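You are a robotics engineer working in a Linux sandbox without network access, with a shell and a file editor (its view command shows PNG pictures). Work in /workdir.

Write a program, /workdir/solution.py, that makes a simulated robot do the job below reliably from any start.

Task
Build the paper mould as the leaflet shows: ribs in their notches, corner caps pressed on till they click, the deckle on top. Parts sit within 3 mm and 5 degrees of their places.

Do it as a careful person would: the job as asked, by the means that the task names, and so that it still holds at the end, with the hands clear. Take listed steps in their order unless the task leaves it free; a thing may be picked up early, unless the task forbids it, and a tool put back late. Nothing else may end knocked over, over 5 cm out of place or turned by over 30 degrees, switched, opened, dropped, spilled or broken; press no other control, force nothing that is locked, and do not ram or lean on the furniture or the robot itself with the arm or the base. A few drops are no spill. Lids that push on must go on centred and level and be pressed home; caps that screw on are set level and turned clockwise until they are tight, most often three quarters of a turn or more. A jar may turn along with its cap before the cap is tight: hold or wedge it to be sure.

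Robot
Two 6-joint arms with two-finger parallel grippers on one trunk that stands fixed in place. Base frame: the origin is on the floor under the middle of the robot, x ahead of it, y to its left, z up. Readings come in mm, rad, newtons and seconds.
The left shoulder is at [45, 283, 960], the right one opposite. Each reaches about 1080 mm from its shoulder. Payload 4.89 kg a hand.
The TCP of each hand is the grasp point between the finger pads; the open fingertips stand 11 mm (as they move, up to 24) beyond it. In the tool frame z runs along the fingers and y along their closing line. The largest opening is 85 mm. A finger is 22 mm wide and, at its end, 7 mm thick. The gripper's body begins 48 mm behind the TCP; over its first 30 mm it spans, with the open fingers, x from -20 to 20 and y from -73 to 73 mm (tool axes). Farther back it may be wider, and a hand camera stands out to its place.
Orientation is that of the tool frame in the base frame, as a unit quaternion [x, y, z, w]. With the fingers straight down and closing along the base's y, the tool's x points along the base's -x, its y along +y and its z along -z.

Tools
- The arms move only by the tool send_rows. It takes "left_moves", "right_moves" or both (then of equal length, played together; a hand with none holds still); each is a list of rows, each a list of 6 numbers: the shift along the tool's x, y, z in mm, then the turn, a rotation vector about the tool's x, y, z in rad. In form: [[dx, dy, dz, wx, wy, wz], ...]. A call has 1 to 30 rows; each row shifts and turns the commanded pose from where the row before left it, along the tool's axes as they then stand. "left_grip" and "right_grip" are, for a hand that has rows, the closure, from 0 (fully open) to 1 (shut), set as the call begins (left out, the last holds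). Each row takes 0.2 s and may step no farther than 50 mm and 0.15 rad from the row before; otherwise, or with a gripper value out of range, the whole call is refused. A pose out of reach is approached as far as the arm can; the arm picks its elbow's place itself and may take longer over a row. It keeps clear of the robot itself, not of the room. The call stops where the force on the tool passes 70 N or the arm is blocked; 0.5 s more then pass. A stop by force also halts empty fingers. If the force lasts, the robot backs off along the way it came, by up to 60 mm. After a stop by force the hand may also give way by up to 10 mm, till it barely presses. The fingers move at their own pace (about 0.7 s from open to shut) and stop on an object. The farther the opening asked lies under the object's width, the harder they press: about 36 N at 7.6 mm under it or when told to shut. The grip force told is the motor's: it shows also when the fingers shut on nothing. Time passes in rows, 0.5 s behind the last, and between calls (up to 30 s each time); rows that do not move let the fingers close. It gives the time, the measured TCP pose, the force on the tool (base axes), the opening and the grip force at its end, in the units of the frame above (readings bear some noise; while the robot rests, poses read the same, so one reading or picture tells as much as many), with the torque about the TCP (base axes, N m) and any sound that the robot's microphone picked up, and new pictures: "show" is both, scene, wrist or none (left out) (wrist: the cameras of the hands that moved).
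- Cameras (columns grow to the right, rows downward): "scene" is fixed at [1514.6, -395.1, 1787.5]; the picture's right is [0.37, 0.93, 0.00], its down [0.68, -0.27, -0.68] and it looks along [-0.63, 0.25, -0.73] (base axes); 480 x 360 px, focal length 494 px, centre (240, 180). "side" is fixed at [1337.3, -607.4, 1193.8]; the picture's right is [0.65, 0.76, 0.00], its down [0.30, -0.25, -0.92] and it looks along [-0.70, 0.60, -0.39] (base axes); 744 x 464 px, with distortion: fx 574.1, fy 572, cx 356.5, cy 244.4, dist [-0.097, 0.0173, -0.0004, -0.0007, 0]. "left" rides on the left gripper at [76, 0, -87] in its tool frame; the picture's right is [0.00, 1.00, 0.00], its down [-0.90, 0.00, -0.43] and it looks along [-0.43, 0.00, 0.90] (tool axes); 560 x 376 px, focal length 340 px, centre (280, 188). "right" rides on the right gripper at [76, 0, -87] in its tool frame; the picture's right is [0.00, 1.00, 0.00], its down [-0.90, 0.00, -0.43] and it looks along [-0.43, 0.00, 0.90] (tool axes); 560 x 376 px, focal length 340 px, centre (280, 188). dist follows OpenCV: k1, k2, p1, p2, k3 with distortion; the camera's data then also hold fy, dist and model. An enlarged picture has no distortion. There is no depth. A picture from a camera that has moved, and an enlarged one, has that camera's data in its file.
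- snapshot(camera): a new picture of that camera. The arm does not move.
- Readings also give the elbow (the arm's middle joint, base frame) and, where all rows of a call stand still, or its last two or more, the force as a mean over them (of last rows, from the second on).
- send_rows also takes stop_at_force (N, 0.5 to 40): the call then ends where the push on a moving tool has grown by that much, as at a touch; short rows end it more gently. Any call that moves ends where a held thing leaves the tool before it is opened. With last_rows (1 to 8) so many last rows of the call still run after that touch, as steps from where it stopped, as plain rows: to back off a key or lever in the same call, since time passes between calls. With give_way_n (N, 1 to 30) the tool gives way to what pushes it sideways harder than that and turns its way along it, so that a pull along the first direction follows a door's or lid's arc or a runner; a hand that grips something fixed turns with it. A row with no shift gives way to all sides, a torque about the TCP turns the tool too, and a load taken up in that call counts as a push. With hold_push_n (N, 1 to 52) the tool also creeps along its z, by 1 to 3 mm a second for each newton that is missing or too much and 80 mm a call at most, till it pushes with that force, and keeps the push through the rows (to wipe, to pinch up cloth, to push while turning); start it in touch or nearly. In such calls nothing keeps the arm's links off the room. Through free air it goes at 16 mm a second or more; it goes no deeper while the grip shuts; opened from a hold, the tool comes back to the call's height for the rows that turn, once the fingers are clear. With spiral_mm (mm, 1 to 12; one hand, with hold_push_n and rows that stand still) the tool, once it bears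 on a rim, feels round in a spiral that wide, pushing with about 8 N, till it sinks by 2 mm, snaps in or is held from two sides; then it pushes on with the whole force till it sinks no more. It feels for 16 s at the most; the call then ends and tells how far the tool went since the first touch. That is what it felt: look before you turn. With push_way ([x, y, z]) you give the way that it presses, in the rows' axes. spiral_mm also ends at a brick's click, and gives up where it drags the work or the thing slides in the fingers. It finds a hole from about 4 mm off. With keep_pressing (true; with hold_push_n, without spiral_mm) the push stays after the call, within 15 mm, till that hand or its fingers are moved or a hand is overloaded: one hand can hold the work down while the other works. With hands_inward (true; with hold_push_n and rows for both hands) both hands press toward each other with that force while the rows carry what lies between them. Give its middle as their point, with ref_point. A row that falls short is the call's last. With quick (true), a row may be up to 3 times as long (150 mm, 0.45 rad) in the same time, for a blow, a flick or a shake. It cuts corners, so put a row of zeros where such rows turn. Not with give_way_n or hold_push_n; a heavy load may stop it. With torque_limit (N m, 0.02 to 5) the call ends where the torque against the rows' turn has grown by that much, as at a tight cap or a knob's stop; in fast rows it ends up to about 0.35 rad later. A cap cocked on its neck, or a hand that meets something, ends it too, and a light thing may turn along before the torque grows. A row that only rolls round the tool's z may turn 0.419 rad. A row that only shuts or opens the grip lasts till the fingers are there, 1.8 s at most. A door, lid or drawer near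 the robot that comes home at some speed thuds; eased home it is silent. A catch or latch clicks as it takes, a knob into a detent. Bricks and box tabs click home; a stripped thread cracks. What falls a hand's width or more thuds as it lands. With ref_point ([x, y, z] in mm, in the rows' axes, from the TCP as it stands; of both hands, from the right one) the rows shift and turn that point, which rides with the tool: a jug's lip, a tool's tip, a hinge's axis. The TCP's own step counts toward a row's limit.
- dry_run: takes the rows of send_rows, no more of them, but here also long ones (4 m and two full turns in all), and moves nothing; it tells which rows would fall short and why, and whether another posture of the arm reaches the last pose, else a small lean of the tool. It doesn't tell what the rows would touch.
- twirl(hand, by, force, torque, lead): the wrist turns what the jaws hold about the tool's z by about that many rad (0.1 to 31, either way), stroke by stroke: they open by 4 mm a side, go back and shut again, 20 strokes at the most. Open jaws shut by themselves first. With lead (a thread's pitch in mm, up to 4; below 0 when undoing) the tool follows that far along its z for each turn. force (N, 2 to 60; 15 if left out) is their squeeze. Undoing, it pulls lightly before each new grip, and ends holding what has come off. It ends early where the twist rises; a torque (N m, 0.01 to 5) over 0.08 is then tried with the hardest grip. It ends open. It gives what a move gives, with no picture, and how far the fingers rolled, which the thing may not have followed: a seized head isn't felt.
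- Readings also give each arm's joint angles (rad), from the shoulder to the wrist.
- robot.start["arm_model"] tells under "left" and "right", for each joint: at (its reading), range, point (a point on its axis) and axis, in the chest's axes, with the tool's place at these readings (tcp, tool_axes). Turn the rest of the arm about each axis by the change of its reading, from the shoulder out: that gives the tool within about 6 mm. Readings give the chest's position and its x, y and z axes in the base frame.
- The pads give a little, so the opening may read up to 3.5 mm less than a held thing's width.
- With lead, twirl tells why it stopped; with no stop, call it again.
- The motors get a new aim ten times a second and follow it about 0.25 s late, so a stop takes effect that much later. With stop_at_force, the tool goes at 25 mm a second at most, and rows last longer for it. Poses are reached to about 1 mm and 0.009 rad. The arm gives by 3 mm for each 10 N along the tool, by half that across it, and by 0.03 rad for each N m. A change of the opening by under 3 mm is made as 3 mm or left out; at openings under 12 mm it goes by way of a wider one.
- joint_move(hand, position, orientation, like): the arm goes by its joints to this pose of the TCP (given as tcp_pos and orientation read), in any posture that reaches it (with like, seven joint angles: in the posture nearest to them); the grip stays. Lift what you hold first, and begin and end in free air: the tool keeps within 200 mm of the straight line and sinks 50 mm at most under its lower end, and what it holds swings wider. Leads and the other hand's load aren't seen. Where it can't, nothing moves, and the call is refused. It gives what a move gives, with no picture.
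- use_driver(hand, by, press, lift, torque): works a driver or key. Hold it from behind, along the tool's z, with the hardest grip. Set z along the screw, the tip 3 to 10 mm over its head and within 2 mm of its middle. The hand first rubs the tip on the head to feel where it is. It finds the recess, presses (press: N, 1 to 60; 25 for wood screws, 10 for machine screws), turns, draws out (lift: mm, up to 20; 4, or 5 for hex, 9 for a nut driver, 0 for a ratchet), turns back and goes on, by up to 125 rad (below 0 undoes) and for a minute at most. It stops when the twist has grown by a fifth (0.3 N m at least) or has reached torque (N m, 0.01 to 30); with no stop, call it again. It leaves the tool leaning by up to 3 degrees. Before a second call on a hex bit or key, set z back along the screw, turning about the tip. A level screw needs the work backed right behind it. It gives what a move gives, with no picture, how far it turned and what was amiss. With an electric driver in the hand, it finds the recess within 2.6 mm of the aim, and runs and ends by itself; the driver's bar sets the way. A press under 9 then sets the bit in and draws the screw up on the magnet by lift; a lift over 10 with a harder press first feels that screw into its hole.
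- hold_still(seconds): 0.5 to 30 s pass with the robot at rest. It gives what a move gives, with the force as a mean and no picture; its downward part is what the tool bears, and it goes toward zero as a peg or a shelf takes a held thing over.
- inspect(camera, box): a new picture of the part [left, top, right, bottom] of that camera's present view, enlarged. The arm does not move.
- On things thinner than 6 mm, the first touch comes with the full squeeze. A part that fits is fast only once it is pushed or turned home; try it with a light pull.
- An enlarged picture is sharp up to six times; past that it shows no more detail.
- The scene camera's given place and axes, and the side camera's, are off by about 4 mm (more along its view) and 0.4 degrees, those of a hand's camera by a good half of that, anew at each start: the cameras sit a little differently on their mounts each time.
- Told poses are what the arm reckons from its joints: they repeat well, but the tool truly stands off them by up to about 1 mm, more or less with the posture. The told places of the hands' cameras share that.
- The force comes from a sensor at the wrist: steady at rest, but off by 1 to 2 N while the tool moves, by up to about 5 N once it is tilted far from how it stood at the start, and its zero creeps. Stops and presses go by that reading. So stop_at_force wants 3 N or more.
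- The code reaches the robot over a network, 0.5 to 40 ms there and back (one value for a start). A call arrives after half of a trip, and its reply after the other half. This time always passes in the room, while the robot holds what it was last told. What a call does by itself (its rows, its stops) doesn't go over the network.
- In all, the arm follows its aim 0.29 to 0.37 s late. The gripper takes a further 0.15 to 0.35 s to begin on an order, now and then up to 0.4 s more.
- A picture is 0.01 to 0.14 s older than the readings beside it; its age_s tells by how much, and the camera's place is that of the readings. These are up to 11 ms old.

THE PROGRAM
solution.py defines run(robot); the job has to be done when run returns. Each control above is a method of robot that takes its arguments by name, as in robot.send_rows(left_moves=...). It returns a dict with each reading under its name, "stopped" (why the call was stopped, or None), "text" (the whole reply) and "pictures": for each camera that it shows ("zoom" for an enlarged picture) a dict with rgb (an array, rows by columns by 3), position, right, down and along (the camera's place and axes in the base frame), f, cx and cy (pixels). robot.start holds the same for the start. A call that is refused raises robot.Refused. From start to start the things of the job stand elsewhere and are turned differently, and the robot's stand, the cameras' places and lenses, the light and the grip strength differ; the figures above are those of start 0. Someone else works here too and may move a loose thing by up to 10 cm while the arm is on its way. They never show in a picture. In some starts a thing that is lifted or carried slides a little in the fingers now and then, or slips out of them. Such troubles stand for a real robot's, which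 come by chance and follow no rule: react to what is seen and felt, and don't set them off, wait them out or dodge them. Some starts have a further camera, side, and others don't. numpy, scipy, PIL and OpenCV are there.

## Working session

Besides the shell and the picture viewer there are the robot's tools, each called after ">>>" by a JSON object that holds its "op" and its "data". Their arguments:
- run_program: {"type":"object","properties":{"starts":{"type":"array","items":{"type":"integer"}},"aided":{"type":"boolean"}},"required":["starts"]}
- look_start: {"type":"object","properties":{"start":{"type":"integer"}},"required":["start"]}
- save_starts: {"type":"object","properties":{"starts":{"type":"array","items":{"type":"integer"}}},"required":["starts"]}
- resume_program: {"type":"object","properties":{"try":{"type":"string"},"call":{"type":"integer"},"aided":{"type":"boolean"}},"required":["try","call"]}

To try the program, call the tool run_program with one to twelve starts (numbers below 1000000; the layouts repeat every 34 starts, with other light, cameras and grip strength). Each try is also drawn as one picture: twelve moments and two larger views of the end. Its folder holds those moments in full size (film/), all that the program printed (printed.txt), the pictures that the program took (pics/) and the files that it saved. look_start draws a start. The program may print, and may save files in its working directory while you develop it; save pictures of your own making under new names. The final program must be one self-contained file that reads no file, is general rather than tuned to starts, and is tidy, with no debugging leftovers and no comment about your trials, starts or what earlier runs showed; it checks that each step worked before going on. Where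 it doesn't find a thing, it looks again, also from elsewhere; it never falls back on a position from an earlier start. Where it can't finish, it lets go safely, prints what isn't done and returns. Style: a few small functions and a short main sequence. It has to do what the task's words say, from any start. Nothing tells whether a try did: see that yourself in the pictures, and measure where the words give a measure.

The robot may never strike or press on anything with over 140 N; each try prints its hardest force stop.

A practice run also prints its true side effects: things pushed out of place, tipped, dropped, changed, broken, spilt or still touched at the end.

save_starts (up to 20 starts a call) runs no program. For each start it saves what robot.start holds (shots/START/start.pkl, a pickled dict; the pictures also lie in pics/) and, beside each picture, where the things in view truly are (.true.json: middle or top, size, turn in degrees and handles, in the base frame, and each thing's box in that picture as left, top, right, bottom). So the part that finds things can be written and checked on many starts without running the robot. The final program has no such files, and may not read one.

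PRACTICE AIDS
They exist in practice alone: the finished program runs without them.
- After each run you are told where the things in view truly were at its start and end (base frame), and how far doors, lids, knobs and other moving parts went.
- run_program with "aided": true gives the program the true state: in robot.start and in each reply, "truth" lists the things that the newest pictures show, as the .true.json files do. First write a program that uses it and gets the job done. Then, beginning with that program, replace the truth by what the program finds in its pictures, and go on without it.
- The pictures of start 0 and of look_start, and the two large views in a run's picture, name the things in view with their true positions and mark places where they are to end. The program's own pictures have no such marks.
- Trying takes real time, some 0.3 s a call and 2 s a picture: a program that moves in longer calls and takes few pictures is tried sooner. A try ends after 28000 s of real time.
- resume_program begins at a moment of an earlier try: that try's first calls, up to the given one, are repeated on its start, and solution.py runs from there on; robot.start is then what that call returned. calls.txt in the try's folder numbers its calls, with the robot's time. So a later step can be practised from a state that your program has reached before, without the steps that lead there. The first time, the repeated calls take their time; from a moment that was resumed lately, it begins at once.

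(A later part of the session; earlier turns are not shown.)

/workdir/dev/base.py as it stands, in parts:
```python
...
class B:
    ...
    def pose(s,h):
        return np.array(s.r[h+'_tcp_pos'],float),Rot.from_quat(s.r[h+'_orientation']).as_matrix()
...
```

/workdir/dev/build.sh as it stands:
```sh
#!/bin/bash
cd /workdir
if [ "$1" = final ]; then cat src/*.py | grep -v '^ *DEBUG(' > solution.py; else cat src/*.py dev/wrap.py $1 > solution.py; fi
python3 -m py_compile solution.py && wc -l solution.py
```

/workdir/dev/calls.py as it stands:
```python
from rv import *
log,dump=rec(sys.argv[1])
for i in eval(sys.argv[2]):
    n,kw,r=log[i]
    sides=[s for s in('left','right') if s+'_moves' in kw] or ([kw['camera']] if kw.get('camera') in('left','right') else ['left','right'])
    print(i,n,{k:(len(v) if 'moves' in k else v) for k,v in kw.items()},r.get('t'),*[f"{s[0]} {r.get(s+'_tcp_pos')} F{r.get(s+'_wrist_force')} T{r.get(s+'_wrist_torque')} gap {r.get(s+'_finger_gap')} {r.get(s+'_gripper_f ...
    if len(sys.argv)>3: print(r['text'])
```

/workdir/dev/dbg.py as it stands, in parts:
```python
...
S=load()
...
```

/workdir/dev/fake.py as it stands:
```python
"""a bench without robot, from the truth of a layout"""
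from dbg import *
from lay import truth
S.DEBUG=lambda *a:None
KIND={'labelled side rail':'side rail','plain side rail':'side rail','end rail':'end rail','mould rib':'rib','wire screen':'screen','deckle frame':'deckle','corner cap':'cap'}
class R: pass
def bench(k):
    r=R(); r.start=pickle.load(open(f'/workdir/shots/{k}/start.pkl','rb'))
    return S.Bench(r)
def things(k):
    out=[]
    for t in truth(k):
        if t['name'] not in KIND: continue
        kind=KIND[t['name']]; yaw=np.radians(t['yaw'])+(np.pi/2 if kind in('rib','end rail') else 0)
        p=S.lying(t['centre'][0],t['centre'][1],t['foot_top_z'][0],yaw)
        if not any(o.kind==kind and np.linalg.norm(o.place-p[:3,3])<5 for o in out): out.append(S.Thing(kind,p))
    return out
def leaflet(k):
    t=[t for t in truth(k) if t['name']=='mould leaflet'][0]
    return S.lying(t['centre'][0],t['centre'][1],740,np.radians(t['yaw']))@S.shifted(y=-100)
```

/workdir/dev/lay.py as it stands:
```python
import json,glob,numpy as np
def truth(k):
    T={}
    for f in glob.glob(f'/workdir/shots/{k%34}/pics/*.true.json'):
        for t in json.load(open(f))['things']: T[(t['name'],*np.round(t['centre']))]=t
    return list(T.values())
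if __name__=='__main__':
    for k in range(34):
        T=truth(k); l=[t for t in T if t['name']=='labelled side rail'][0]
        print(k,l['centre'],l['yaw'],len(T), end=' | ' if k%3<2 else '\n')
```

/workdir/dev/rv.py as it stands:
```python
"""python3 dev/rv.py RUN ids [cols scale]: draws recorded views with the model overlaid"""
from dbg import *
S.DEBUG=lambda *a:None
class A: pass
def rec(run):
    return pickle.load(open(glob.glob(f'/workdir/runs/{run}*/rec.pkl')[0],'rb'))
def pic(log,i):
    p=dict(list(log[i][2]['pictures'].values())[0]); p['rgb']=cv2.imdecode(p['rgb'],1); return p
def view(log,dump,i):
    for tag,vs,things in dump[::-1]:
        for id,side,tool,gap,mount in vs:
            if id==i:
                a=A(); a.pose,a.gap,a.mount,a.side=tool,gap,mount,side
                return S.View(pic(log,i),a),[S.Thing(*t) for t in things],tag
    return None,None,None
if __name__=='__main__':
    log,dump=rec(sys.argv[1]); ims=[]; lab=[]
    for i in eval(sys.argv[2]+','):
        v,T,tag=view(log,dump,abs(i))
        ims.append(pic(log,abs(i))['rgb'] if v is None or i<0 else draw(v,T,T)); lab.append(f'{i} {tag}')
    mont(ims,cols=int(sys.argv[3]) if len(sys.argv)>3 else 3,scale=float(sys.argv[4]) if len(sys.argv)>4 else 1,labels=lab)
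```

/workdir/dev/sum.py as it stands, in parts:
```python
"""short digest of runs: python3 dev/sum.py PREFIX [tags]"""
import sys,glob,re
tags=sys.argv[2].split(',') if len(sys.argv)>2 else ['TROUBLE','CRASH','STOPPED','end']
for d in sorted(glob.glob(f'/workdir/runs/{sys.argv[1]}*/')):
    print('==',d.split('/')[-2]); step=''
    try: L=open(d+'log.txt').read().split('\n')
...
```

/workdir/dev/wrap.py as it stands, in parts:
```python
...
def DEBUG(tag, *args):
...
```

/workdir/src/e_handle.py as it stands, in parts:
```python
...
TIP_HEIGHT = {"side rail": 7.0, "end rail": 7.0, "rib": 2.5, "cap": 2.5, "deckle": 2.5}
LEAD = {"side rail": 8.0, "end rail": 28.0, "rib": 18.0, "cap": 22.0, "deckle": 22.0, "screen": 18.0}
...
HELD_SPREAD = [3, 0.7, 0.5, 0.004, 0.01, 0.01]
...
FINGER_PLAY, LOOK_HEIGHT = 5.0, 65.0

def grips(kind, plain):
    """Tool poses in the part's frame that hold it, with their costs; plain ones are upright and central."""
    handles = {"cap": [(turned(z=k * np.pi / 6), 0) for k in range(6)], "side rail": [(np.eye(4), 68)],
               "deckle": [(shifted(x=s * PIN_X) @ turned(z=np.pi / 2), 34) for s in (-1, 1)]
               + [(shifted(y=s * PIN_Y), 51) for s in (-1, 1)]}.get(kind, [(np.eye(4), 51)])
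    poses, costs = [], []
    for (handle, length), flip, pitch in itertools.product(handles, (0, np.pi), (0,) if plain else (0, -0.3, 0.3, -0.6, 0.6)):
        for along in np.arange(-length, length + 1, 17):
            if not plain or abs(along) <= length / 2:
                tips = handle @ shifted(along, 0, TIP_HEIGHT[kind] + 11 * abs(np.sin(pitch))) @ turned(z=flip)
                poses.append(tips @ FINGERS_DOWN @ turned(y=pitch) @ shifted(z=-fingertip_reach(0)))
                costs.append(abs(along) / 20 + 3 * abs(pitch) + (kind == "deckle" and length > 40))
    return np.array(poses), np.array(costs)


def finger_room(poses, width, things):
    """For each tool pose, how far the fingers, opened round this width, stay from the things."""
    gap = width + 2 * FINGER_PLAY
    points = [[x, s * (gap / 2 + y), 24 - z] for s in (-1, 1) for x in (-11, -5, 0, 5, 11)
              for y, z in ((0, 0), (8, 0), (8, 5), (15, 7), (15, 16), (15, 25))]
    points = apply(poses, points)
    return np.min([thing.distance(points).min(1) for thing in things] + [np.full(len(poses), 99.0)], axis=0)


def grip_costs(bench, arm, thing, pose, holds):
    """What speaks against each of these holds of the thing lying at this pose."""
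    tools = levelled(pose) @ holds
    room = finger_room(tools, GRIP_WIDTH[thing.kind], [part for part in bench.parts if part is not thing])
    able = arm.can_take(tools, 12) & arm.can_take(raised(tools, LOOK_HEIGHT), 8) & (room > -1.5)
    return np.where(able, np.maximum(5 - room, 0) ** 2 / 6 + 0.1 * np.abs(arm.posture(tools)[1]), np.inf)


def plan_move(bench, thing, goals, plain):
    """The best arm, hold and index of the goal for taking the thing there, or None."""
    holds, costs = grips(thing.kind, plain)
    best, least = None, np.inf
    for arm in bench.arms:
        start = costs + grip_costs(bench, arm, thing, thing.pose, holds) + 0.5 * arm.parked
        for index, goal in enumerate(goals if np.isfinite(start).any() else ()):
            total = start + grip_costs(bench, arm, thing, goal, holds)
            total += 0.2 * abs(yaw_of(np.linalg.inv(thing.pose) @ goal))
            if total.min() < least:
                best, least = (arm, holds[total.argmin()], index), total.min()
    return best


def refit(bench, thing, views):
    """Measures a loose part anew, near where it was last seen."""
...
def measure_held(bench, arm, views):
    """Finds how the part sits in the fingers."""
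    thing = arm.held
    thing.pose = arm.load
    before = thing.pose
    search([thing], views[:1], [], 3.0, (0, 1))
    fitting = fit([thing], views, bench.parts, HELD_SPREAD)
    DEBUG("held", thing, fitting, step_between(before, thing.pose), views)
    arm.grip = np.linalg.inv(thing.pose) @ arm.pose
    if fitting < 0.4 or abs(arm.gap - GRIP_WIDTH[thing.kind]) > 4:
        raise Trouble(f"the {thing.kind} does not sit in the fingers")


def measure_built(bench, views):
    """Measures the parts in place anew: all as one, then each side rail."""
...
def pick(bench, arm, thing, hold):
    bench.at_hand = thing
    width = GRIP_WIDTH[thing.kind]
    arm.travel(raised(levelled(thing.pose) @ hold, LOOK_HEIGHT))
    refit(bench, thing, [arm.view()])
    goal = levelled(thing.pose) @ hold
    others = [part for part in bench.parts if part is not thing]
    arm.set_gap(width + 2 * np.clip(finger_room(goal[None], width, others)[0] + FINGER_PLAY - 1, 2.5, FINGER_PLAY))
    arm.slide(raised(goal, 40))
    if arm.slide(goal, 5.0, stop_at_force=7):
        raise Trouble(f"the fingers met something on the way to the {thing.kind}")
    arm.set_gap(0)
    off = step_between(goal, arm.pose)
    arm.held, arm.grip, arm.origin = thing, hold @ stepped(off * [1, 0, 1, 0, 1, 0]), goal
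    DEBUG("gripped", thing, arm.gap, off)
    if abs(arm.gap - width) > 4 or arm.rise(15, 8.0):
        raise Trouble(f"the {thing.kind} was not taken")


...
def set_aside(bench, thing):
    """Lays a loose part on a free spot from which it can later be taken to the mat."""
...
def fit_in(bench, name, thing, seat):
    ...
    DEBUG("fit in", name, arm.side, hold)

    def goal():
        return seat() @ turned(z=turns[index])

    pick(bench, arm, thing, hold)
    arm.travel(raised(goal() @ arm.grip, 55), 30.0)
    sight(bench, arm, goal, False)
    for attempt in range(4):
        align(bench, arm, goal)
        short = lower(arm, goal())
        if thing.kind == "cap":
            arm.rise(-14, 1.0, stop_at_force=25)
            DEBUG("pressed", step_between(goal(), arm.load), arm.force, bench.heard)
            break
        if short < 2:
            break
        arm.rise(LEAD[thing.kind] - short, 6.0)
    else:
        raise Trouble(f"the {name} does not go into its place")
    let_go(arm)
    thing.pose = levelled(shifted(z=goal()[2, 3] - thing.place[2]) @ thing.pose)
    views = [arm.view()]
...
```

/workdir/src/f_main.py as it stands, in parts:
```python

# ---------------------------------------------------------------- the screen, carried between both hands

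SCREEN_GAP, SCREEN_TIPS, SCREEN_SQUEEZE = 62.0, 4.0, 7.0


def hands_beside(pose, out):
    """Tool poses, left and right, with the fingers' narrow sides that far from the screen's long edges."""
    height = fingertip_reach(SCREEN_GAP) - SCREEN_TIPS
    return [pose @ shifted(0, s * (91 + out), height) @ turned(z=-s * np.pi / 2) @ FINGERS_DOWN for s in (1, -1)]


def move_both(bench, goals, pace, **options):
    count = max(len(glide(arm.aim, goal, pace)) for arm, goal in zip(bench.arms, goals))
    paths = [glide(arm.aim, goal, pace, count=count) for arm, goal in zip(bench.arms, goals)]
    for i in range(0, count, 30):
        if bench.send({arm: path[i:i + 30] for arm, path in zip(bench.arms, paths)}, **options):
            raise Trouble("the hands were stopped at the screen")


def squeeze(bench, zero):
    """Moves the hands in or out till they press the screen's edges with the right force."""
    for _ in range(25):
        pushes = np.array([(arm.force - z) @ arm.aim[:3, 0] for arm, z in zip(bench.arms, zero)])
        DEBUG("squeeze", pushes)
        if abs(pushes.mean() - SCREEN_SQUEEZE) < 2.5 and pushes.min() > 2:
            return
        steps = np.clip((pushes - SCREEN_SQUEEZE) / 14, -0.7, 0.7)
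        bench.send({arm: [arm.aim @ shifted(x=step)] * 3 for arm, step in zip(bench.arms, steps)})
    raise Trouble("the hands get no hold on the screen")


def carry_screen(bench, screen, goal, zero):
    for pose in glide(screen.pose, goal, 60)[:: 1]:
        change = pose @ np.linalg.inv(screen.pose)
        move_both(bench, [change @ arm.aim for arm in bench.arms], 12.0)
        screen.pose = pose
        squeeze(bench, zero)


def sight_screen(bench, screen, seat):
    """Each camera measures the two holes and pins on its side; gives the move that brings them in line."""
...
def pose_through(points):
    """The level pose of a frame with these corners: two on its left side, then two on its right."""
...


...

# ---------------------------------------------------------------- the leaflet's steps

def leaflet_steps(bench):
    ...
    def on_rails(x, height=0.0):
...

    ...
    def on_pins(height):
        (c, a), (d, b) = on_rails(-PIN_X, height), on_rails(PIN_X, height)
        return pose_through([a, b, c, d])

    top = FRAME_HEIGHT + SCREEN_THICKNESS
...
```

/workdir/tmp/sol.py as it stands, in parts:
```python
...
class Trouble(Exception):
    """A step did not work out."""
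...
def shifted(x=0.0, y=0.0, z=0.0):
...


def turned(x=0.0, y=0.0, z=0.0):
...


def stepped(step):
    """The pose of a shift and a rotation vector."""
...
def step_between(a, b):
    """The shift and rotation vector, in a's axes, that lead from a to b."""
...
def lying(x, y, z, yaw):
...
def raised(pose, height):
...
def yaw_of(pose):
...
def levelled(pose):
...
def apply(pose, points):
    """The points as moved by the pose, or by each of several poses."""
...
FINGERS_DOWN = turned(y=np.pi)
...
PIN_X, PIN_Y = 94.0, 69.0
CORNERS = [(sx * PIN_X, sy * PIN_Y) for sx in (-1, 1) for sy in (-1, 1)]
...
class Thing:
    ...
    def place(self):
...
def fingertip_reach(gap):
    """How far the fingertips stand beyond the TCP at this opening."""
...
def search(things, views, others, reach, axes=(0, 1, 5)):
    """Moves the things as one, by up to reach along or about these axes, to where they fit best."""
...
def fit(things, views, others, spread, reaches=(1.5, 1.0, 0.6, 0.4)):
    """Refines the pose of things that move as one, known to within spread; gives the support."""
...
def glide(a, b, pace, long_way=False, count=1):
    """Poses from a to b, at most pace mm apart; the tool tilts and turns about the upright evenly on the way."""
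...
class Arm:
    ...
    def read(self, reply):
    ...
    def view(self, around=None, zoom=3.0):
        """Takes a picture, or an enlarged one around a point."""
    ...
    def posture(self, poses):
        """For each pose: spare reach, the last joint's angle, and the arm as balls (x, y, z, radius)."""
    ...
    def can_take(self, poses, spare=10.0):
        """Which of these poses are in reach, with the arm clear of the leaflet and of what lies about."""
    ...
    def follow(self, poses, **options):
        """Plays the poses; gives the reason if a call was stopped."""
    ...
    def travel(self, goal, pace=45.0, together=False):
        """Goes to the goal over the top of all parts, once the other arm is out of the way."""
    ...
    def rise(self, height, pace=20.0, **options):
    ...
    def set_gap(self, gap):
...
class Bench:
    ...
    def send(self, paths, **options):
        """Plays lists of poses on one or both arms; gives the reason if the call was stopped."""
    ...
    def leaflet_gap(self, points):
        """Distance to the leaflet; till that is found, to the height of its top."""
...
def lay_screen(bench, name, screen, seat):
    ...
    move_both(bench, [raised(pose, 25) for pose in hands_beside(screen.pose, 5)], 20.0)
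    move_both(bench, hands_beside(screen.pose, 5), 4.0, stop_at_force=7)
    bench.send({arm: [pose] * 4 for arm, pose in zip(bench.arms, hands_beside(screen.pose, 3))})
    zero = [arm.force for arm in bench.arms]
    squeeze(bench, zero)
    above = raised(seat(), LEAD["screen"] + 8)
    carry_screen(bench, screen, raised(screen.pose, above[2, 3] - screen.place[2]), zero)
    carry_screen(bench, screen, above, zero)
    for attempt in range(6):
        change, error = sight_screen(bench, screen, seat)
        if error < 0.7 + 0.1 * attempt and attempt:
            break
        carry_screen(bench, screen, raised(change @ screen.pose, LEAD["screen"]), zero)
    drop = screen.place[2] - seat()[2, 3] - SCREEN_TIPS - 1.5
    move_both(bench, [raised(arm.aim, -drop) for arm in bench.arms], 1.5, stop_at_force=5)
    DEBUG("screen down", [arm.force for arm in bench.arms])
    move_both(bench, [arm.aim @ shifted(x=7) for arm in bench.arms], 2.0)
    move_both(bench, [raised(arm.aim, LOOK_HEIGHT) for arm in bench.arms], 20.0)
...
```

```bash
cd /workdir && python3 - <<'E'
p='src/f_main.py'; s=open(p).read()
b=s.index("# ---------------------------------------------------------------- the leaflet's steps")
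s='''

# ---------------------------------------------------------------- the screen, carried between both hands

SCREEN_GAP, SCREEN_TIPS, SCREEN_SQUEEZE = 62.0, 4.0, 12.0
SCREEN_SPREAD = [2, 2, 1, 0.01, 0.01, 0.02]


def screen_holds():
    """Pairs of tool poses in the screen's frame, with the fingers' narrow sides at two opposite edges."""
    for lean, (turn, half) in itertools.product((0, -0.15, 0.15), ((np.pi / 2, 80), (0, 105), (np.pi, 105))):
        height = fingertip_reach(SCREEN_GAP) - SCREEN_TIPS - 28 * abs(lean)
        yield np.array([turned(z=turn) @ turned(x=lean) @ turned(z=side) @ shifted(half + 11, 0, height)
                        @ turned(z=np.pi) @ FINGERS_DOWN for side in (0, np.pi)])


def screen_way(start, seat):
    """The stops of the screen from where it lies to above its seat."""
    above = raised(seat, LEAD["screen"] + 8)
    lifted = raised(start, above[2, 3] - start[2, 3])
    return [lifted, lying((lifted[0, 3] + above[0, 3]) / 2, *above[1:3, 3], yaw_of(above)), above]


def screen_hold_cost(bench, screen, seat, hold):
    stops = [raised(screen.pose, LOOK_HEIGHT), screen.pose] + screen_way(screen.pose, seat) + [raised(seat, 5)]
    way = np.array([pose for a, b in zip(stops, stops[1:]) for pose in glide(a, b, 30)])
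    paths = [way @ tool @ shifted(x=out) for tool in hold for out in (4,)]
    left, right = (arm.posture(path)[2] for arm, path in zip(bench.arms, paths))
    apart = np.linalg.norm(left[:, :, None, :3] - right[:, None, :, :3], axis=3) - left[:, :, None, 3] - right[:, None, :, 3]
    if apart.min() < 20 or not all(arm.can_take(path).all() for arm, path in zip(bench.arms, paths)):
        return np.inf
    leaflet = min((bench.leaflet_gap(balls[..., :3]) - balls[..., 3]).min() for balls in (left, right))
    return max(0, 25 - leaflet) / 10 + 50 * (1 + hold[0, 2, 2]) + abs(hold[0, 0, 3]) / 200


def move_both(bench, goals, pace, **options):
    count = max(len(glide(arm.aim, goal, pace)) for arm, goal in zip(bench.arms, goals))
    return bench.send({arm: glide(arm.aim, goal, pace, count=count) for arm, goal in zip(bench.arms, goals)}, **options)


def carry_screen(bench, screen, poses):
    """Carries the screen through these poses, the hands pressing on its edges."""
    for i in range(0, len(poses), 30):
        changes = np.array(poses[i:i + 30]) @ np.linalg.inv(screen.pose)
        bench.send({arm: list(changes @ arm.aim) for arm in bench.arms}, hold_push_n=SCREEN_SQUEEZE, hands_inward=True)
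        screen.pose = changes[-1] @ screen.pose
        left, right = bench.arms
        width = np.linalg.norm(left.pose[:3, 3] - right.pose[:3, 3]) - 22
        DEBUG("carry", width, left.force, right.force)
        if np.abs(2 * screen.shape.half - width).min() > 3.5:
            raise Trouble("the hands have no hold on the screen")


def sight_screen(bench, screen, seat):
    """Each camera measures the two holes and pins on its side; gives the move that brings them in line."""
    holes, pins = [], []
    for arm in bench.arms:
        near = sorted(([x, y, 0] for x, y in CORNERS), key=lambda p: np.linalg.norm(apply(screen.pose, p) - arm.pose[:3, 3]))[:2]
        views = [arm.view()] + [arm.view(point, 3.0) for point in apply(screen.pose, near)]
        search([screen], views[:1], [], 3.0)
        fitting = fit([screen], views, bench.parts, SCREEN_SPREAD)
        DEBUG("screen", screen, fitting, views)
        if fitting < 0.4:
            raise Trouble("the screen has slipped")
        measure_built(bench, views)
        holes.extend(apply(screen.pose, near))
        pins.extend(apply(seat(), near))
    DEBUG("holes", (np.array(pins) - holes)[:, :2].ravel())
    return level_change(holes, pins), np.linalg.norm(np.subtract(pins, holes)[:, :2], axis=1).max()


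def level_change(points, goals):
    """The level shift and turn that best take the points to their goals."""
    a, b = (np.array(p)[:, 0] + 1j * np.array(p)[:, 1] for p in (points, goals))
    turn = np.angle(np.vdot(a - a.mean(), b - b.mean()))
    shift = b.mean() - a.mean() * np.exp(1j * turn)
    return lying(shift.real, shift.imag, 0, turn)


def thread_screen(bench, screen, seat):
    """Lines the held screen up over the pins and lowers it on to them, as far as the fingertips allow."""
    for attempt in range(12):
        change, error = sight_screen(bench, screen, seat)
        over = raised(change @ screen.pose, seat()[2, 3] + LEAD["screen"] - screen.place[2])
        if attempt and error < 0.7 + 0.1 * attempt:
            tips = min(arm.pose[2, 3] for arm in bench.arms) - fingertip_reach(SCREEN_GAP)
            drop, before = max(tips - seat()[2, 3] - 1.5, LEAD["screen"] - 7), bench.arms[0].pose[2, 3]
            stopped = move_both(bench, [raised(arm.aim, -drop) for arm in bench.arms], 1.0, stop_at_force=6)
            screen.pose = raised(screen.pose, bench.arms[0].pose[2, 3] - before)
            DEBUG("threaded", drop, screen.place[2] - seat()[2, 3], stopped, [arm.force for arm in bench.arms])
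            if screen.place[2] - seat()[2, 3] < 8.5:
                return
        carry_screen(bench, screen, glide(screen.pose, over, 2.0, count=4))
    raise Trouble("the screen does not go on to the pins")


def lay_screen(bench, name, screen, seat):
    screen.pose = levelled(screen.pose @ turned(z=np.pi * (np.cos(yaw_of(screen.pose) - yaw_of(seat())) < 0)))
    hold = min(screen_holds(), key=partial(screen_hold_cost, bench, screen, seat()))
    if np.isinf(screen_hold_cost(bench, screen, seat(), hold)):
        raise Trouble("no hold takes the screen to its place")
    DEBUG("screen hold", list(hold))
    beside = hold @ shifted(x=5)
    for part in list(bench.loose):
        if part is not screen and min(finger_room(pose @ beside, SCREEN_GAP - 10, [part]).min() for pose in (screen.pose, seat())) < 6:
            set_aside(bench, part)
    bench.at_hand = screen
    for arm, tool in zip(bench.arms, beside):
        arm.travel(raised(screen.pose @ tool, LOOK_HEIGHT), together=arm is bench.arms[1])
        arm.set_gap(SCREEN_GAP)
    refit(bench, screen, [arm.view() for arm in bench.arms])
    origin = screen.pose = levelled(screen.pose)
    move_both(bench, raised(origin @ beside, 25), 20.0)
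    if move_both(bench, origin @ beside, 4.0, stop_at_force=7):
        raise Trouble("the fingers met something on the way to the screen")
    try:
        carry_screen(bench, screen, [origin] * 8)
        for stop in screen_way(origin, seat()):
            carry_screen(bench, screen, glide(screen.pose, stop, 10.0))
        thread_screen(bench, screen, seat)
    finally:
        for arm in bench.arms:
            arm.aim = arm.pose
        move_both(bench, [arm.aim @ shifted(x=9) for arm in bench.arms], 2.0)
        move_both(bench, [raised(arm.aim, LOOK_HEIGHT) for arm in bench.arms], 20.0)
    screen.pose = seat()
    for arm in bench.arms:
        arm.set_gap(85)
        views = [arm.view()]
        measure_built(bench, views)
        fitting = fit([screen], views, bench.parts, [2, 2, 2, 0.02, 0.02, 0.015])
        DEBUG("placed", name, fitting, step_between(seat(), screen.pose), views)


'''+s[b:]
s=s.replace('''        (c, a), (d, b) = on_rails(-PIN_X, height), on_rails(PIN_X, height)
        return pose_through([a, b, c, d])
''','''        pins = np.vstack([on_rails(x, height) for x in (-PIN_X, PIN_X)])
        return raised(level_change(CORNERS, pins), pins[0, 2])
''')
open(p,'w').write(s)

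p='src/e_handle.py'; s=open(p).read()
a=s.index('def grips('); b=s.index('def finger_room(')
s=s[:a]+'''def grips(kind, plain):
    """Tool poses in the part's frame that take it, with their costs; plain ones are upright and central."""
    handles = {"cap": [(turned(z=k * np.pi / 6), 0) for k in range(6)], "side rail": [(np.eye(4), 68)],
               "deckle": [(shifted(x=s * PIN_X) @ turned(z=np.pi / 2), 34) for s in (-1, 1)]
               + [(shifted(y=s * PIN_Y), 51) for s in (-1, 1)]}.get(kind, [(np.eye(4), 51)])
    pitches = (0,) if plain else (0, -0.25, 0.25, -0.5, 0.5)
    rolls = (0, -0.15, 0.15, -0.3, 0.3, -0.45, 0.45) if kind == "rib" and not plain else (0,)
    poses, costs = [], []
    for (handle, length), flip, pitch, roll in itertools.product(handles, (0, np.pi), pitches, rolls):
        height = TIP_HEIGHT[kind] + 11 * abs(np.sin(pitch)) + 13 * abs(np.sin(roll))
        tool = (turned(z=flip) @ shifted(0, -(11 - height) * np.tan(roll), height) @ FINGERS_DOWN @ turned(x=roll)
                @ turned(y=pitch) @ shifted(z=-fingertip_reach(0)))
        for along in np.arange(-length, length + 1, 17):
            if not plain or abs(along) <= length / 2:
                poses.append(handle @ shifted(x=along) @ tool)
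                costs.append(abs(along) / 20 + 3 * abs(pitch) + 12 * abs(roll) + (kind == "deckle" and length > 40))
    return np.array(poses), np.array(costs)


def squared(holds):
    """The holds once the pads have turned a rib, taken aslant, flat against them."""
    holds = np.asarray(holds)
    roll = np.arctan2(holds[..., 2, 1], holds[..., 1, 1])
    roll = np.where(np.abs(holds[..., 1, 1]) > 0.6, (roll + np.pi / 2) % np.pi - np.pi / 2, 0)
    turns = np.array([shifted(z=11) @ turned(x=-r) @ shifted(z=-11) for r in np.ravel(roll)])
    return turns.reshape(holds.shape) @ holds


'''+s[b:]
s=s.replace("total = start + grip_costs(bench, arm, thing, goal, holds)","total = start + grip_costs(bench, arm, thing, goal, gripped)")
s=s.replace("    best, least = None, np.inf\n","    best, least, gripped = None, np.inf, squared(holds)\n")
s=s.replace("thing, hold @ stepped(off * [1, 0, 1, 0, 1, 0]), goal","thing, squared(hold) @ stepped(off * [1, 0, 1, 0, 1, 0]), goal")
s=s.replace('''    search([thing], views[:1], [], 3.0, (0, 1))
    fitting = fit([thing], views, bench.parts, HELD_SPREAD)''','''    search([thing], views[:1], [], 3.0, (0, 1, 2))
    fitting = fit([thing], views, bench.parts, HELD_SPREAD)''')
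open(p,'w').write(s)
E
cat > dev/t8.py <<'E'
from fake import *
import sys
for k in range(34):
    b=bench(k); b.leaflet=leaflet(k); T=things(k); s=[t for t in T if t.kind=='screen'][0]
    rest=S.apply(b.leaflet,[0,0,0])
    cand=[(x,y) for x in (600,650,700,750) for y in (-80,-30,20,70,120,170)]
    x,y=min(cand,key=lambda c:np.hypot((c[0]-s.place[0]-278),3*(c[1]-s.place[1]+62)))
    seat=S.lying(x,y,764,0)
    print(k,x,y,np.array([S.screen_hold_cost(b,s,seat,h) for h in S.screen_holds()]))
P,c=S.grips('rib',False); Q=S.squared(P)
print(abs(Q[:,2,1]).max(), abs(S.apply(Q,[[0,0,24]])[:,0,1]).max(), S.apply(Q,[[0,0,24]])[:,0,2].max())
E
cd dev; python3 t8.py
```

```text
0 650 20 [1.86 0.58 0.58  inf  inf 1.14  inf 1.14 1.14]
1 650 70 [ inf 0.58 0.58  inf  inf 1.14  inf 1.14 1.14]
2 650 70 [ inf 0.58 0.58  inf  inf 1.14  inf 1.14 1.14]
3 700 -30 [ inf 0.58 0.58  inf  inf 1.14  inf 1.14 1.14]
4 700 -30 [ inf 1.8  0.58  inf  inf 1.14  inf 1.14 1.14]
5 750 70 [0.    inf  inf 0.57  inf  inf 0.57 1.14  inf]
6 650 20 [ inf 2.26 0.58  inf  inf 1.14  inf 1.14 1.62]
7 700 120 [ inf 0.58  inf  inf  inf 1.14  inf 1.14  inf]
8 600 -30 [ inf 0.58 0.58  inf  inf 1.14  inf 1.14 1.14]
9 600 70 [ inf 1.57 0.58  inf  inf 1.14  inf 1.14  inf]
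10 700 -30 [ inf  inf 0.58  inf  inf 1.14  inf 1.14 2.28]
11 700 70 [ inf 0.8  0.58  inf  inf 1.14  inf 1.14  inf]
12 650 20 [ inf 0.58 0.58  inf 2.62 1.14  inf 1.14  inf]
13 600 -30 [1.3  0.58 0.58 2.29 2.5  1.14 2.31 1.14 1.14]
14 700 70 [ inf 0.71 0.58  inf  inf 1.14  inf 1.14  inf]
15 650 -80 [ inf 0.58 0.58  inf  inf 1.14  inf 1.14 1.14]
16 650 170 [1.3   inf  inf 1.84  inf 1.14  inf  inf  inf]
17 650 20 [ inf 1.67 0.58  inf  inf 1.14  inf 1.14 1.14]
18 600 20 [ inf  inf 0.58  inf  inf 1.14  inf 1.14 1.14]
19 600 20 [0.   0.58 0.58 0.57 1.68 1.14 0.57 1.14 1.14]
20 700 70 [0.   0.58 0.58 0.57 1.14 1.14 0.57 1.14  inf]
21 600 20 [ inf 2.39 0.58  inf  inf 1.14  inf 1.14 1.14]
22 700 70 [ inf 0.58 0.58 2.04  inf 1.14  inf 1.14  inf]
23 650 70 [0.   0.58 0.58 0.57 1.14 1.14 1.38 1.14 1.14]
24 650 -80 [ inf 1.06 0.58  inf  inf 1.14  inf 1.14  inf]
25 650 20 [ inf 1.32 0.58  inf  inf 1.14  inf 1.14 1.14]
26 650 -30 [0.73 0.58 0.58 0.94  inf 1.14 2.17 1.14 1.14]
27 650 70 [ inf 0.58 0.58  inf  inf 1.14  inf 1.14 1.14]
28 650 -30 [ inf 0.58 0.58  inf  inf 1.14  inf 1.14 1.14]
29 600 -80 [0.43 0.73 0.58 1.86  inf 1.14 1.76 1.14 1.14]
30 650 20 [1.4  1.79 0.58  inf  inf 1.14 2.13 1.14 1.14]
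31 750 -30 [ inf  inf 0.58  inf  inf 1.14  inf  inf  inf]
32 750 20 [1.14 0.58  inf 1.9   inf 1.14 2.25  inf  inf]
33 700 20 [ inf 2.12 1.59  inf  inf 1.14  inf 1.14  inf]
7.061841917739583e-16 2.7700853122264977e-15 13.696696853982623
```

```bash
cd /workdir && python3 - <<'E'
p='src/e_handle.py'; s=open(p).read()
s=s.replace('''            arm.rise(-14, 1.0, stop_at_force=25)
            DEBUG("pressed", step_between(goal(), arm.load), arm.force, bench.heard)
''','''            for _ in range(14):
                arm.follow([raised(arm.aim, -1.5)] * 2)
                DEBUG("pressed", step_between(goal(), arm.load), arm.force, bench.heard.split("]]")[-1])
                if arm.force[2] > 45:
                    break
            arm.rise(arm.pose[2, 3] - arm.aim[2, 3])
''')
s=s.replace("for attempt in range(4):\n        align","for attempt in range(6):\n        align")
open(p,'w').write(s)
E
dev/build.sh
```

```text
1412 solution.py
```

>>> {"op": "run_program", "data": {"starts": [0,2,5,23]}}

```text
start 0: the program ran to its end; ended at 783 s after 558 calls; force stops 0; side effects: none; picture: runs/016_start0/film.png
truly, at the start (base frame, mm): labelled side rail middle [650.0, -49.0, 759.0], turned 0.0 degrees; plain side rail middle [685.0, -174.0, 757.0], turned -178.0 degrees; end rail middle [490.0, -113.0, 751.0], turned 15.0 degrees; end rail middle [426.0, -101.0, 751.0], turned 0.0 degrees; mould rib middle [637.0, -121.0, 747.0], turned 85.0 degrees; mould rib middle [745.0, 102.0, 749.0], turned -162.0 degrees; mould rib middle [883.0, -118.0, 747.0], turned -14.0 degrees; mould rib middle [968.0, -133.0, 747.0], turned -154.0 degrees; wire screen middle [350.0, 85.0, 757.0], turned -5.0 degrees; deckle frame middle [912.0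, 69.0, 746.0], turned -1.0 degrees; corner cap middle [343.0, -36.0, 748.0], turned 53.0 degrees; corner cap middle [656.0, -4.0, 750.0], turned -149.0 degrees; corner cap middle [383.0, -116.0, 748.0], turned -163.0 degrees; corner cap middle [621.0, 67.0, 750.0], turned -63.0 degrees; mould leaflet middle [694.0, 328.0, 873.0], turned 8.0 degrees
truly, at the end (base frame, mm): labelled side rail middle [651.0, -51.0, 759.0], turned 0.0 degrees; plain side rail middle [652.0, 87.0, 759.0], turned 180.0 degrees; end rail middle [558.0, 18.0, 753.0], turned -1.0 degrees; end rail middle [746.0, 18.0, 753.0], turned -1.0 degrees; mould rib middle [601.0, 18.0, 757.0], turned 180.0 degrees; mould rib middle [635.0, 18.0, 757.0], turned 0.0 degrees; mould rib middle [669.0, 18.0, 757.0], turned 0.0 degrees; mould rib middle [703.0, 18.0, 757.0], turned -1.0 degrees; wire screen middle [436.0, 47.0, 757.0], turned -2.0 degrees; deckle frame middle [912.0, 69.0, 746.0], turned -1.0 degrees; corner cap middle [343.0, -36.0, 748.0], turned 53.0 degrees; corner cap middle [733.0, -108.0, 748.0], turned -149.0 degrees; corner cap middle [383.0, -116.0, 748.0], turned -163.0 degrees; corner cap middle [492.0, 36.0, 748.0], turned -64.0 degrees; paint pan middle [1110.0, -52.0, 747.0], turned -1.0 degrees; paint pan middle [1110.0, -130.0, 747.0], turned 0.0 degrees

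start 2: the program ran to its end; ended at 674 s after 503 calls; force stops 0; side effects: none; picture: runs/016_start2/film.png
truly, at the start (base frame, mm): labelled side rail middle [701.0, -79.0, 759.0], turned -158.0 degrees; plain side rail middle [721.0, -181.0, 757.0], turned 169.0 degrees; end rail middle [619.0, 38.0, 753.0], turned -124.0 degrees; end rail middle [397.0, -73.0, 751.0], turned -10.0 degrees; mould rib middle [889.0, -114.0, 747.0], turned 3.0 degrees; mould rib middle [848.0, -131.0, 747.0], turned 0.0 degrees; mould rib middle [1029.0, -114.0, 747.0], turned 1.0 degrees; mould rib middle [950.0, -124.0, 747.0], turned -6.0 degrees; wire screen middle [380.0, 123.0, 757.0], turned -8.0 degrees; deckle frame middle [928.0, 101.0, 746.0], turned -165.0 degrees; corner cap middle [565.0, -157.0, 748.0], turned 177.0 degrees; corner cap middle [298.0, -133.0, 748.0], turned 88.0 degrees; corner cap middle [446.0, -192.0, 748.0], turned -87.0 degrees; corner cap middle [305.0, 2.0, 748.0], turned -43.0 degrees; mould leaflet middle [594.0, 338.0, 873.0], turned 1.0 degrees
truly, at the end (base frame, mm): labelled side rail middle [651.0, -50.0, 759.0], turned 0.0 degrees; plain side rail middle [652.0, 88.0, 759.0], turned 180.0 degrees; end rail middle [557.0, 19.0, 753.0], turned -1.0 degrees; end rail middle [745.0, 19.0, 753.0], turned -1.0 degrees; mould rib middle [634.0, 19.0, 757.0], turned 0.0 degrees; mould rib middle [600.0, 19.0, 757.0], turned -1.0 degrees; mould rib middle [702.0, 20.0, 757.0], turned 0.0 degrees; mould rib middle [668.0, 18.0, 757.0], turned -1.0 degrees; wire screen middle [428.0, 87.0, 757.0], turned -3.0 degrees; deckle frame middle [928.0, 101.0, 746.0], turned -165.0 degrees; corner cap middle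 [565.0, -157.0, 748.0], turned 177.0 degrees; corner cap middle [298.0, -133.0, 748.0], turned 88.0 degrees; corner cap middle [446.0, -192.0, 748.0], turned -87.0 degrees; corner cap middle [305.0, 2.0, 748.0], turned -43.0 degrees; paint pan middle [1110.0, -130.0, 747.0], turned 0.0 degrees; paint pan middle [1110.0, -52.0, 747.0], turned -1.0 degrees

start 5: the program ran to its end; ended at 848 s after 706 calls; force stops 0; side effects: none; picture: runs/016_start5/film.png
truly, at the start (base frame, mm): labelled side rail middle [750.0, 1.0, 759.0], turned 0.0 degrees; plain side rail middle [750.0, -105.0, 757.0], turned 180.0 degrees; end rail middle [577.0, -57.0, 751.0], turned 0.0 degrees; end rail middle [535.0, -69.0, 751.0], turned -2.0 degrees; mould rib middle [793.0, 83.0, 749.0], turned 134.0 degrees; mould rib middle [725.0, -45.0, 747.0], turned -86.0 degrees; mould rib middle [923.0, -91.0, 747.0], turned 144.0 degrees; mould rib middle [1019.0, -87.0, 747.0], turned -10.0 degrees; wire screen middle [522.0, 135.0, 757.0], turned -5.0 degrees; deckle frame middle [1053.0, 99.0, 746.0], turned -3.0 degrees; corner cap middle [786.0, -162.0, 748.0], turned -125.0 degrees; corner cap middle [486.0, 13.0, 748.0], turned 92.0 degrees; corner cap middle [668.0, -152.0, 748.0], turned -121.0 degrees; corner cap middle [430.0, 1.0, 748.0], turned -62.0 degrees; mould leaflet middle [805.0, 382.0, 873.0], turned -4.0 degrees
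truly, at the end (base frame, mm): labelled side rail middle [749.0, 3.0, 759.0], turned 0.0 degrees; plain side rail middle [749.0, 141.0, 759.0], turned 180.0 degrees; end rail middle [844.0, 71.0, 753.0], turned 0.0 degrees; end rail middle [656.0, 72.0, 753.0], turned 0.0 degrees; mould rib middle [732.0, 73.0, 757.0], turned 0.0 degrees; mould rib middle [699.0, 72.0, 757.0], turned -180.0 degrees; mould rib middle [766.0, 71.0, 757.0], turned 180.0 degrees; mould rib middle [800.0, 71.0, 757.0], turned 0.0 degrees; wire screen middle [750.0, 71.0, 765.0], turned 0.0 degrees; deckle frame middle [1053.0, 99.0, 746.0], turned -3.0 degrees; corner cap middle [843.0, 3.0, 776.0], turned -128.0 degrees; corner cap middle [666.0, 137.0, 773.0], turned 66.0 degrees; corner cap middle [655.0, 2.0, 775.0], turned -121.0 degrees; corner cap middle [847.0, 139.0, 779.0], turned -55.0 degrees; mould leaflet middle [805.0, 382.0, 873.0], turned -4.0 degrees; paint pan middle [1210.0, 154.0, 747.0], turned -3.0 degrees

start 23: the program ran to its end; ended at 515 s after 331 calls; force stops 0; side effects: none; picture: runs/016_start23/film.png
truly, at the start (base frame, mm): labelled side rail middle [695.0, 26.0, 759.0], turned 178.0 degrees; plain side rail middle [774.0, -128.0, 757.0], turned -170.0 degrees; end rail middle [541.0, -3.0, 751.0], turned 2.0 degrees; end rail middle [482.0, -62.0, 751.0], turned 7.0 degrees; mould rib middle [687.0, 161.0, 749.0], turned 171.0 degrees; mould rib middle [927.0, -84.0, 747.0], turned -160.0 degrees; mould rib middle [730.0, 156.0, 749.0], turned 2.0 degrees; mould rib middle [1035.0, -98.0, 747.0], turned 27.0 degrees; wire screen middle [397.0, 121.0, 757.0], turned 0.0 degrees; deckle frame middle [961.0,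 109.0, 746.0], turned -14.0 degrees; corner cap middle [393.0, -105.0, 748.0], turned 33.0 degrees; corner cap middle [621.0, -140.0, 748.0], turned 108.0 degrees; corner cap middle [688.0, -59.0, 748.0], turned 10.0 degrees; corner cap middle [371.0, -37.0, 748.0], turned 72.0 degrees; mould leaflet middle [615.0, 374.0, 873.0], turned -8.0 degrees
truly, at the end (base frame, mm): labelled side rail middle [701.0, 1.0, 759.0], turned 0.0 degrees; plain side rail middle [703.0, 139.0, 759.0], turned 180.0 degrees; end rail middle [608.0, 70.0, 753.0], turned -1.0 degrees; end rail middle [797.0, 69.0, 753.0], turned -1.0 degrees; mould rib middle [720.0, 215.0, 747.0], turned 103.0 degrees; mould rib middle [927.0, -84.0, 747.0], turned -160.0 degrees; mould rib middle [651.0, 70.0, 757.0], turned -1.0 degrees; mould rib middle [1035.0, -98.0, 747.0], turned 27.0 degrees; wire screen middle [397.0, 121.0, 757.0], turned 0.0 degrees; deckle frame middle [961.0, 109.0, 746.0], turned -14.0 degrees; corner cap middle [393.0, -105.0, 748.0], turned 33.0 degrees; corner cap middle [621.0, -140.0, 748.0], turned 108.0 degrees; corner cap middle [688.0, -59.0, 748.0], turned 10.0 degrees; corner cap middle [371.0, -37.0, 748.0], turned 72.0 degrees; mould leaflet middle [615.0, 374.0, 873.0], turned -8.0 degrees
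```

```bash
cd /workdir && python3 dev/sum.py 016 TROUBLE,CRASH,STOPPED,end,SOUND,carry,holes,threaded,screen 170 | cut -c1-190 | grep -v "^.screen. #.* screen <" | head -90
```

```text
== 016_start0
[rib 3] #252 STOPPED stopped in row 4 (right hand): the held thing left the tool; 
[rib 3] #252 TROUBLE the right arm did not get to [668.  17. 831.]: stopped in row 4 (right hand): the held thing left the tool; 
[rib 3] #281 STOPPED stopped in row 2 (right hand): the held thing left the tool; 
[rib 3] #284 TROUBLE the rib does not sit in the fingers
[screen] #364 screen hold (P[116.   0.  14.][180.   0.  -0.] P[-116.    0.   14.][180.   0. 180.])
[screen] #374 carry 209.28 [11.9 -2.  -0.2] [-13.1   1.4   1.5]
[screen] #375 carry 209.50 [12.9 -1.6 -0.3] [-12.4   1.8  -0.5]
[screen] #376 carry 142.87 [-0.4 -0.5  0.4] [-0.5 -0.2 -0.1]
[screen] #378 TROUBLE the hands have no hold on the screen
[screen] #395 screen hold (P[116.   0.  14.][180.   0.  -0.] P[-116.    0.   14.][180.   0. 180.])
[screen] #400 TROUBLE the fingers met something on the way to the cap
[screen] #469 screen hold (P[116.   0.  14.][180.   0.  -0.] P[-116.    0.   14.][180.   0. 180.])
[screen] #479 carry 209.23 [12.3 -1.2 -0.6] [-12.4   1.1   1.7]
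[screen] #480 carry 209.64 [12.1 -1.  -0.6] [-13.3   0.5  -0.9]
[screen] #481 carry 160.00 [-1.   0.4 -0.1] [-0.4 -0.1 -0.1]
[screen] #482 STOPPED stopped in row 5 (right hand): the arm was blocked (hand on the other arm); 
[screen] #482 carry 147.63 [-0.5  0.   0.5] [-0.3  0.   0.3]
[screen] #484 TROUBLE the hands have no hold on the screen
[screen] #558 end None 659.21 40.09
== 016_start2
[screen] #369 screen hold (P[116.   0.  14.][180.   0.  -0.] P[-116.    0.   14.][180.   0. 180.])
[screen] #376 TROUBLE the screen is no longer where it was
[screen] #393 screen hold (P[116.   0.  14.][180.   0.  -0.] P[-116.    0.   14.][180.   0. 180.])
[screen] #399 TROUBLE the screen is no longer where it was
[screen] #416 screen hold (P[116.   0.  14.][180.   0.  -0.] P[-116.    0.   14.][180.   0. 180.])
[screen] #425 carry 210.22 [12.4 -0.8  0.3] [-12.5   2.    0.8]
[screen] #426 carry 210.29 [11.9 -1.4 -0.5] [-12.5   0.9  -0.3]
[screen] #427 carry 145.49 [-0.3 -0.7  0.2] [ 0.1  0.5 -0.1]
[screen] #429 TROUBLE the hands have no hold on the screen
[screen] #503 end None 582.12 38.39
== 016_start23
[rib 2] #292 TROUBLE no hold takes the rib 2 to its place
[rib 2] #305 TROUBLE the rib cannot be moved aside
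[rib 2] #318 TROUBLE the rib cannot be moved aside
[rib 2] #331 end None 425.29 45.62
== 016_start5
[end rail 1] #92 TROUBLE the end rail is no longer where it was
[rib 4] #323 TROUBLE the rib 4 does not go into its place
[screen] #438 screen hold (P[ 0. 91. 14.][180.   0.  90.] P[ -0. -91.  14.][-180.    0.  -90.])
[screen] #448 carry 159.72 [ 1.9 14.   0.8] [ -0.6 -12.9   2.3]
[screen] #449 carry 159.84 [ 1.2 11.2 -1. ] [ -0.7 -11.4  -1.4]
[screen] #450 carry 160.12 [ 0.3 11.2 -0.7] [ -0.2 -10.8  -1.1]
[screen] #451 carry 159.61 [ 1.5 10.5 -0.2] [ -1.  -11.4  -1. ]
[screen] #457 holes [-0.31  0.35 -0.31  0.82 -0.32 -0.08 -0.32 -0.47]
[screen] #458 carry 159.61 [ 1.7 11.9 -0.2] [ -0.3 -11.7  -0.6]
[screen] #464 holes [-0.71  0.75 -0.72  0.08 -0.23  0.34 -0.24 -0.29]
[screen] #465 carry 159.82 [ 1.2 11.5  0.1] [  0.  -11.8  -1. ]
[screen] #471 holes [ 0.21  0.82  0.2   0.21  0.26 -0.43  0.26 -0.99]
[screen] #472 carry 159.61 [ 1.  12.1 -0.2] [  0.5 -12.7  -1. ]
[screen] #478 holes [-1.16  0.66 -1.17  0.55 -1.28 -0.89 -1.28 -1.33]
[screen] #479 carry 159.61 [ 1.5 11.7 -0.3] [ -0.2 -12.3  -0.6]
[screen] #485 holes [-0.16 -0.27 -0.15  1.28 -0.04 -0.43 -0.05 -1.49]
[screen] #486 carry 159.51 [ 1.3 12.5 -0.5] [ -0.3 -12.9  -0.8]
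[screen] #492 holes [ 0.24  1.94  0.23  0.47 -0.04  0.03 -0.05 -1.4 ]
[screen] #493 carry 159.51 [ 1.4 11.9 -0.4] [ -0.2 -12.1  -0.5]
[screen] #499 holes [ 1.18  1.12  1.17  0.91  0.75 -0.9   0.75 -1.02]
[screen] #500 carry 159.62 [ 0.5 11.3 -0.6] [  0.3 -12.   -0.9]
[screen] #506 holes [ 0.26  0.62  0.27  1.6  -0.   -0.76 -0.01 -1.08]
[screen] #507 carry 159.62 [ 1.4 12.5 -0.8] [ -1.1 -12.1  -0.6]
[screen] #513 holes [-0.28  1.35 -0.28  0.19 -0.46 -0.99 -0.46 -1.46]
[screen] #514 carry 159.61 [ 1.  12.3 -0.7] [ -0.5 -12.5  -0.9]
[screen] #520 holes [ 0.36  1.53  0.35  0.64 -0.38 -0.19 -0.39 -1.46]
[screen] #521 threaded 11.00 6.97 None ([ 0.4 12.4  0.4] [  0.1 -12.6  -0.9])
[cap 1] #551 SOUND heard: snap
[deckle] #670 TROUBLE the deckle cannot be moved aside
[deckle] #682 TROUBLE the deckle cannot be moved aside
[deckle] #694 TROUBLE the deckle cannot be moved aside
[deckle] #706 end None 1002.04 39.27
```

```bash
cd /workdir && python3 dev/calls.py 016_start2 'range(424,428)' | cut -c1-330; python3 dev/calls.py 016_start2 '[427]' t | tail -3; grep -E "^#(37[0-9]|39[0-9]|42[0-9]) refit" runs/016_start2/log.txt | cut -c1-150; grep -E "^#(48[0-9]|49[0-9]) (screen|built)" runs/016_start5/log.txt | cut -c1-150; python3 dev/rv.py 016_start5 '487,488,489,490,491,492' 3 1; cp tmp/a.png tmp/b.png;  python3 dev/rv.py 016_start2 '375,376,421,422' 4 0.8
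```

```text
424 send_rows {'left_moves': 7, 'right_moves': 7, 'stop_at_force': 7} 555.9 l [500.4, 107.4, 767.4] F[0.3, -0.2, 1.4] T[0.02, 0.04, -0.01] gap 62.4 0.0 r [258.7, 138.9, 769.6] F[-0.1, 0.4, 1.1] T[-0.04, -0.04, -0.03] gap 62.4 0.0 
425 send_rows {'left_moves': 8, 'right_moves': 8, 'hold_push_n': 12.0, 'hands_inward': True} 558.1 l [494.6, 108.4, 768.8] F[12.4, -0.8, 0.3] T[-0.1, -0.05, -0.04] gap 62.4 0.1 r [264.2, 137.4, 769.2] F[-12.5, 2.0, 0.8] T[-0.07, 0.04, -0.16] gap 62.4 0.0 
426 send_rows {'left_moves': 4, 'right_moves': 4, 'hold_push_n': 12.0, 'hands_inward': True} 559.5 l [494.7, 108.0, 801.0] F[11.9, -1.4, -0.5] T[0.03, -0.15, -0.06] gap 62.4 0.2 r [264.3, 137.6, 801.2] F[-12.5, 0.9, -0.3] T[0.07, 0.07, -0.22] gap 62.4 0.1 
427 send_rows {'left_moves': 17, 'right_moves': 17, 'hold_push_n': 12.0, 'hands_inward': True} 563.6 l [599.2, 23.9, 800.1] F[-0.3, -0.7, 0.2] T[0.1, -0.03, -0.01] gap 62.4 0.0 r [431.8, 18.9, 802.5] F[0.1, 0.5, -0.1] T[-0.06, 0.0, -0.03] gap 62.4 0.0 
right joints allow a turn about the tool's z of: [2.443, -3.665]
chest position: [0.1, 0.2, 960.1]
chest axes: [[1.0, 0.0, 0.0], [0.0, 1.0, 0.0], [0.0, 0.0, 1.0]]
#376 refit <screen [379.6 122.9 755.1] -8.3> 0.45 (v375 v376)
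#399 refit <screen [379.9 122.7 755.5] -8.2> 0.40 (v398 v399)
#422 refit <screen [380.  122.5 755.7] -8.1> 0.55 (v421 v422)
#482 screen <screen [751.1  70.1 780.8] -0.6> 0.99 (v480 v481 v482)
#482 built 0.67 [0.49 1.47 -0.02|-0 0 6.7] (v480 v481 v482)
#485 screen <screen [751.4  69.8 780.8] -0.3> 0.99 (v483 v484 v485)
#485 built 0.74 [-0.42 -1.72 0.27|0 -0 -6.9] (v483 v484 v485)
#489 screen <screen [751.1  69.8 781. ] -0.6> 0.99 (v487 v488 v489)
#489 built 0.61 [0.57 2.10 0.12|0 0 7.1] (v487 v488 v489)
#492 screen <screen [751.3  69.6 780.8] -0.2> 0.98 (v490 v491 v492)
#492 built 0.77 [-0.63 -2.03 -0.09|0 -0 -7.2] (v490 v491 v492)
#496 screen <screen [750.7  70.1 780.5] -0.3> 0.99 (v494 v495 v496)
#496 built 0.67 [0.63 2.21 0.23|1 0 6.5] (v494 v495 v496)
#499 screen <screen [750.9  69.9 780.8] -0.5> 0.99 (v497 v498 v499)
#499 built 0.77 [-0.71 -2.18 -0.10|0 -0 -5.6] (v497 v498 v499)
```

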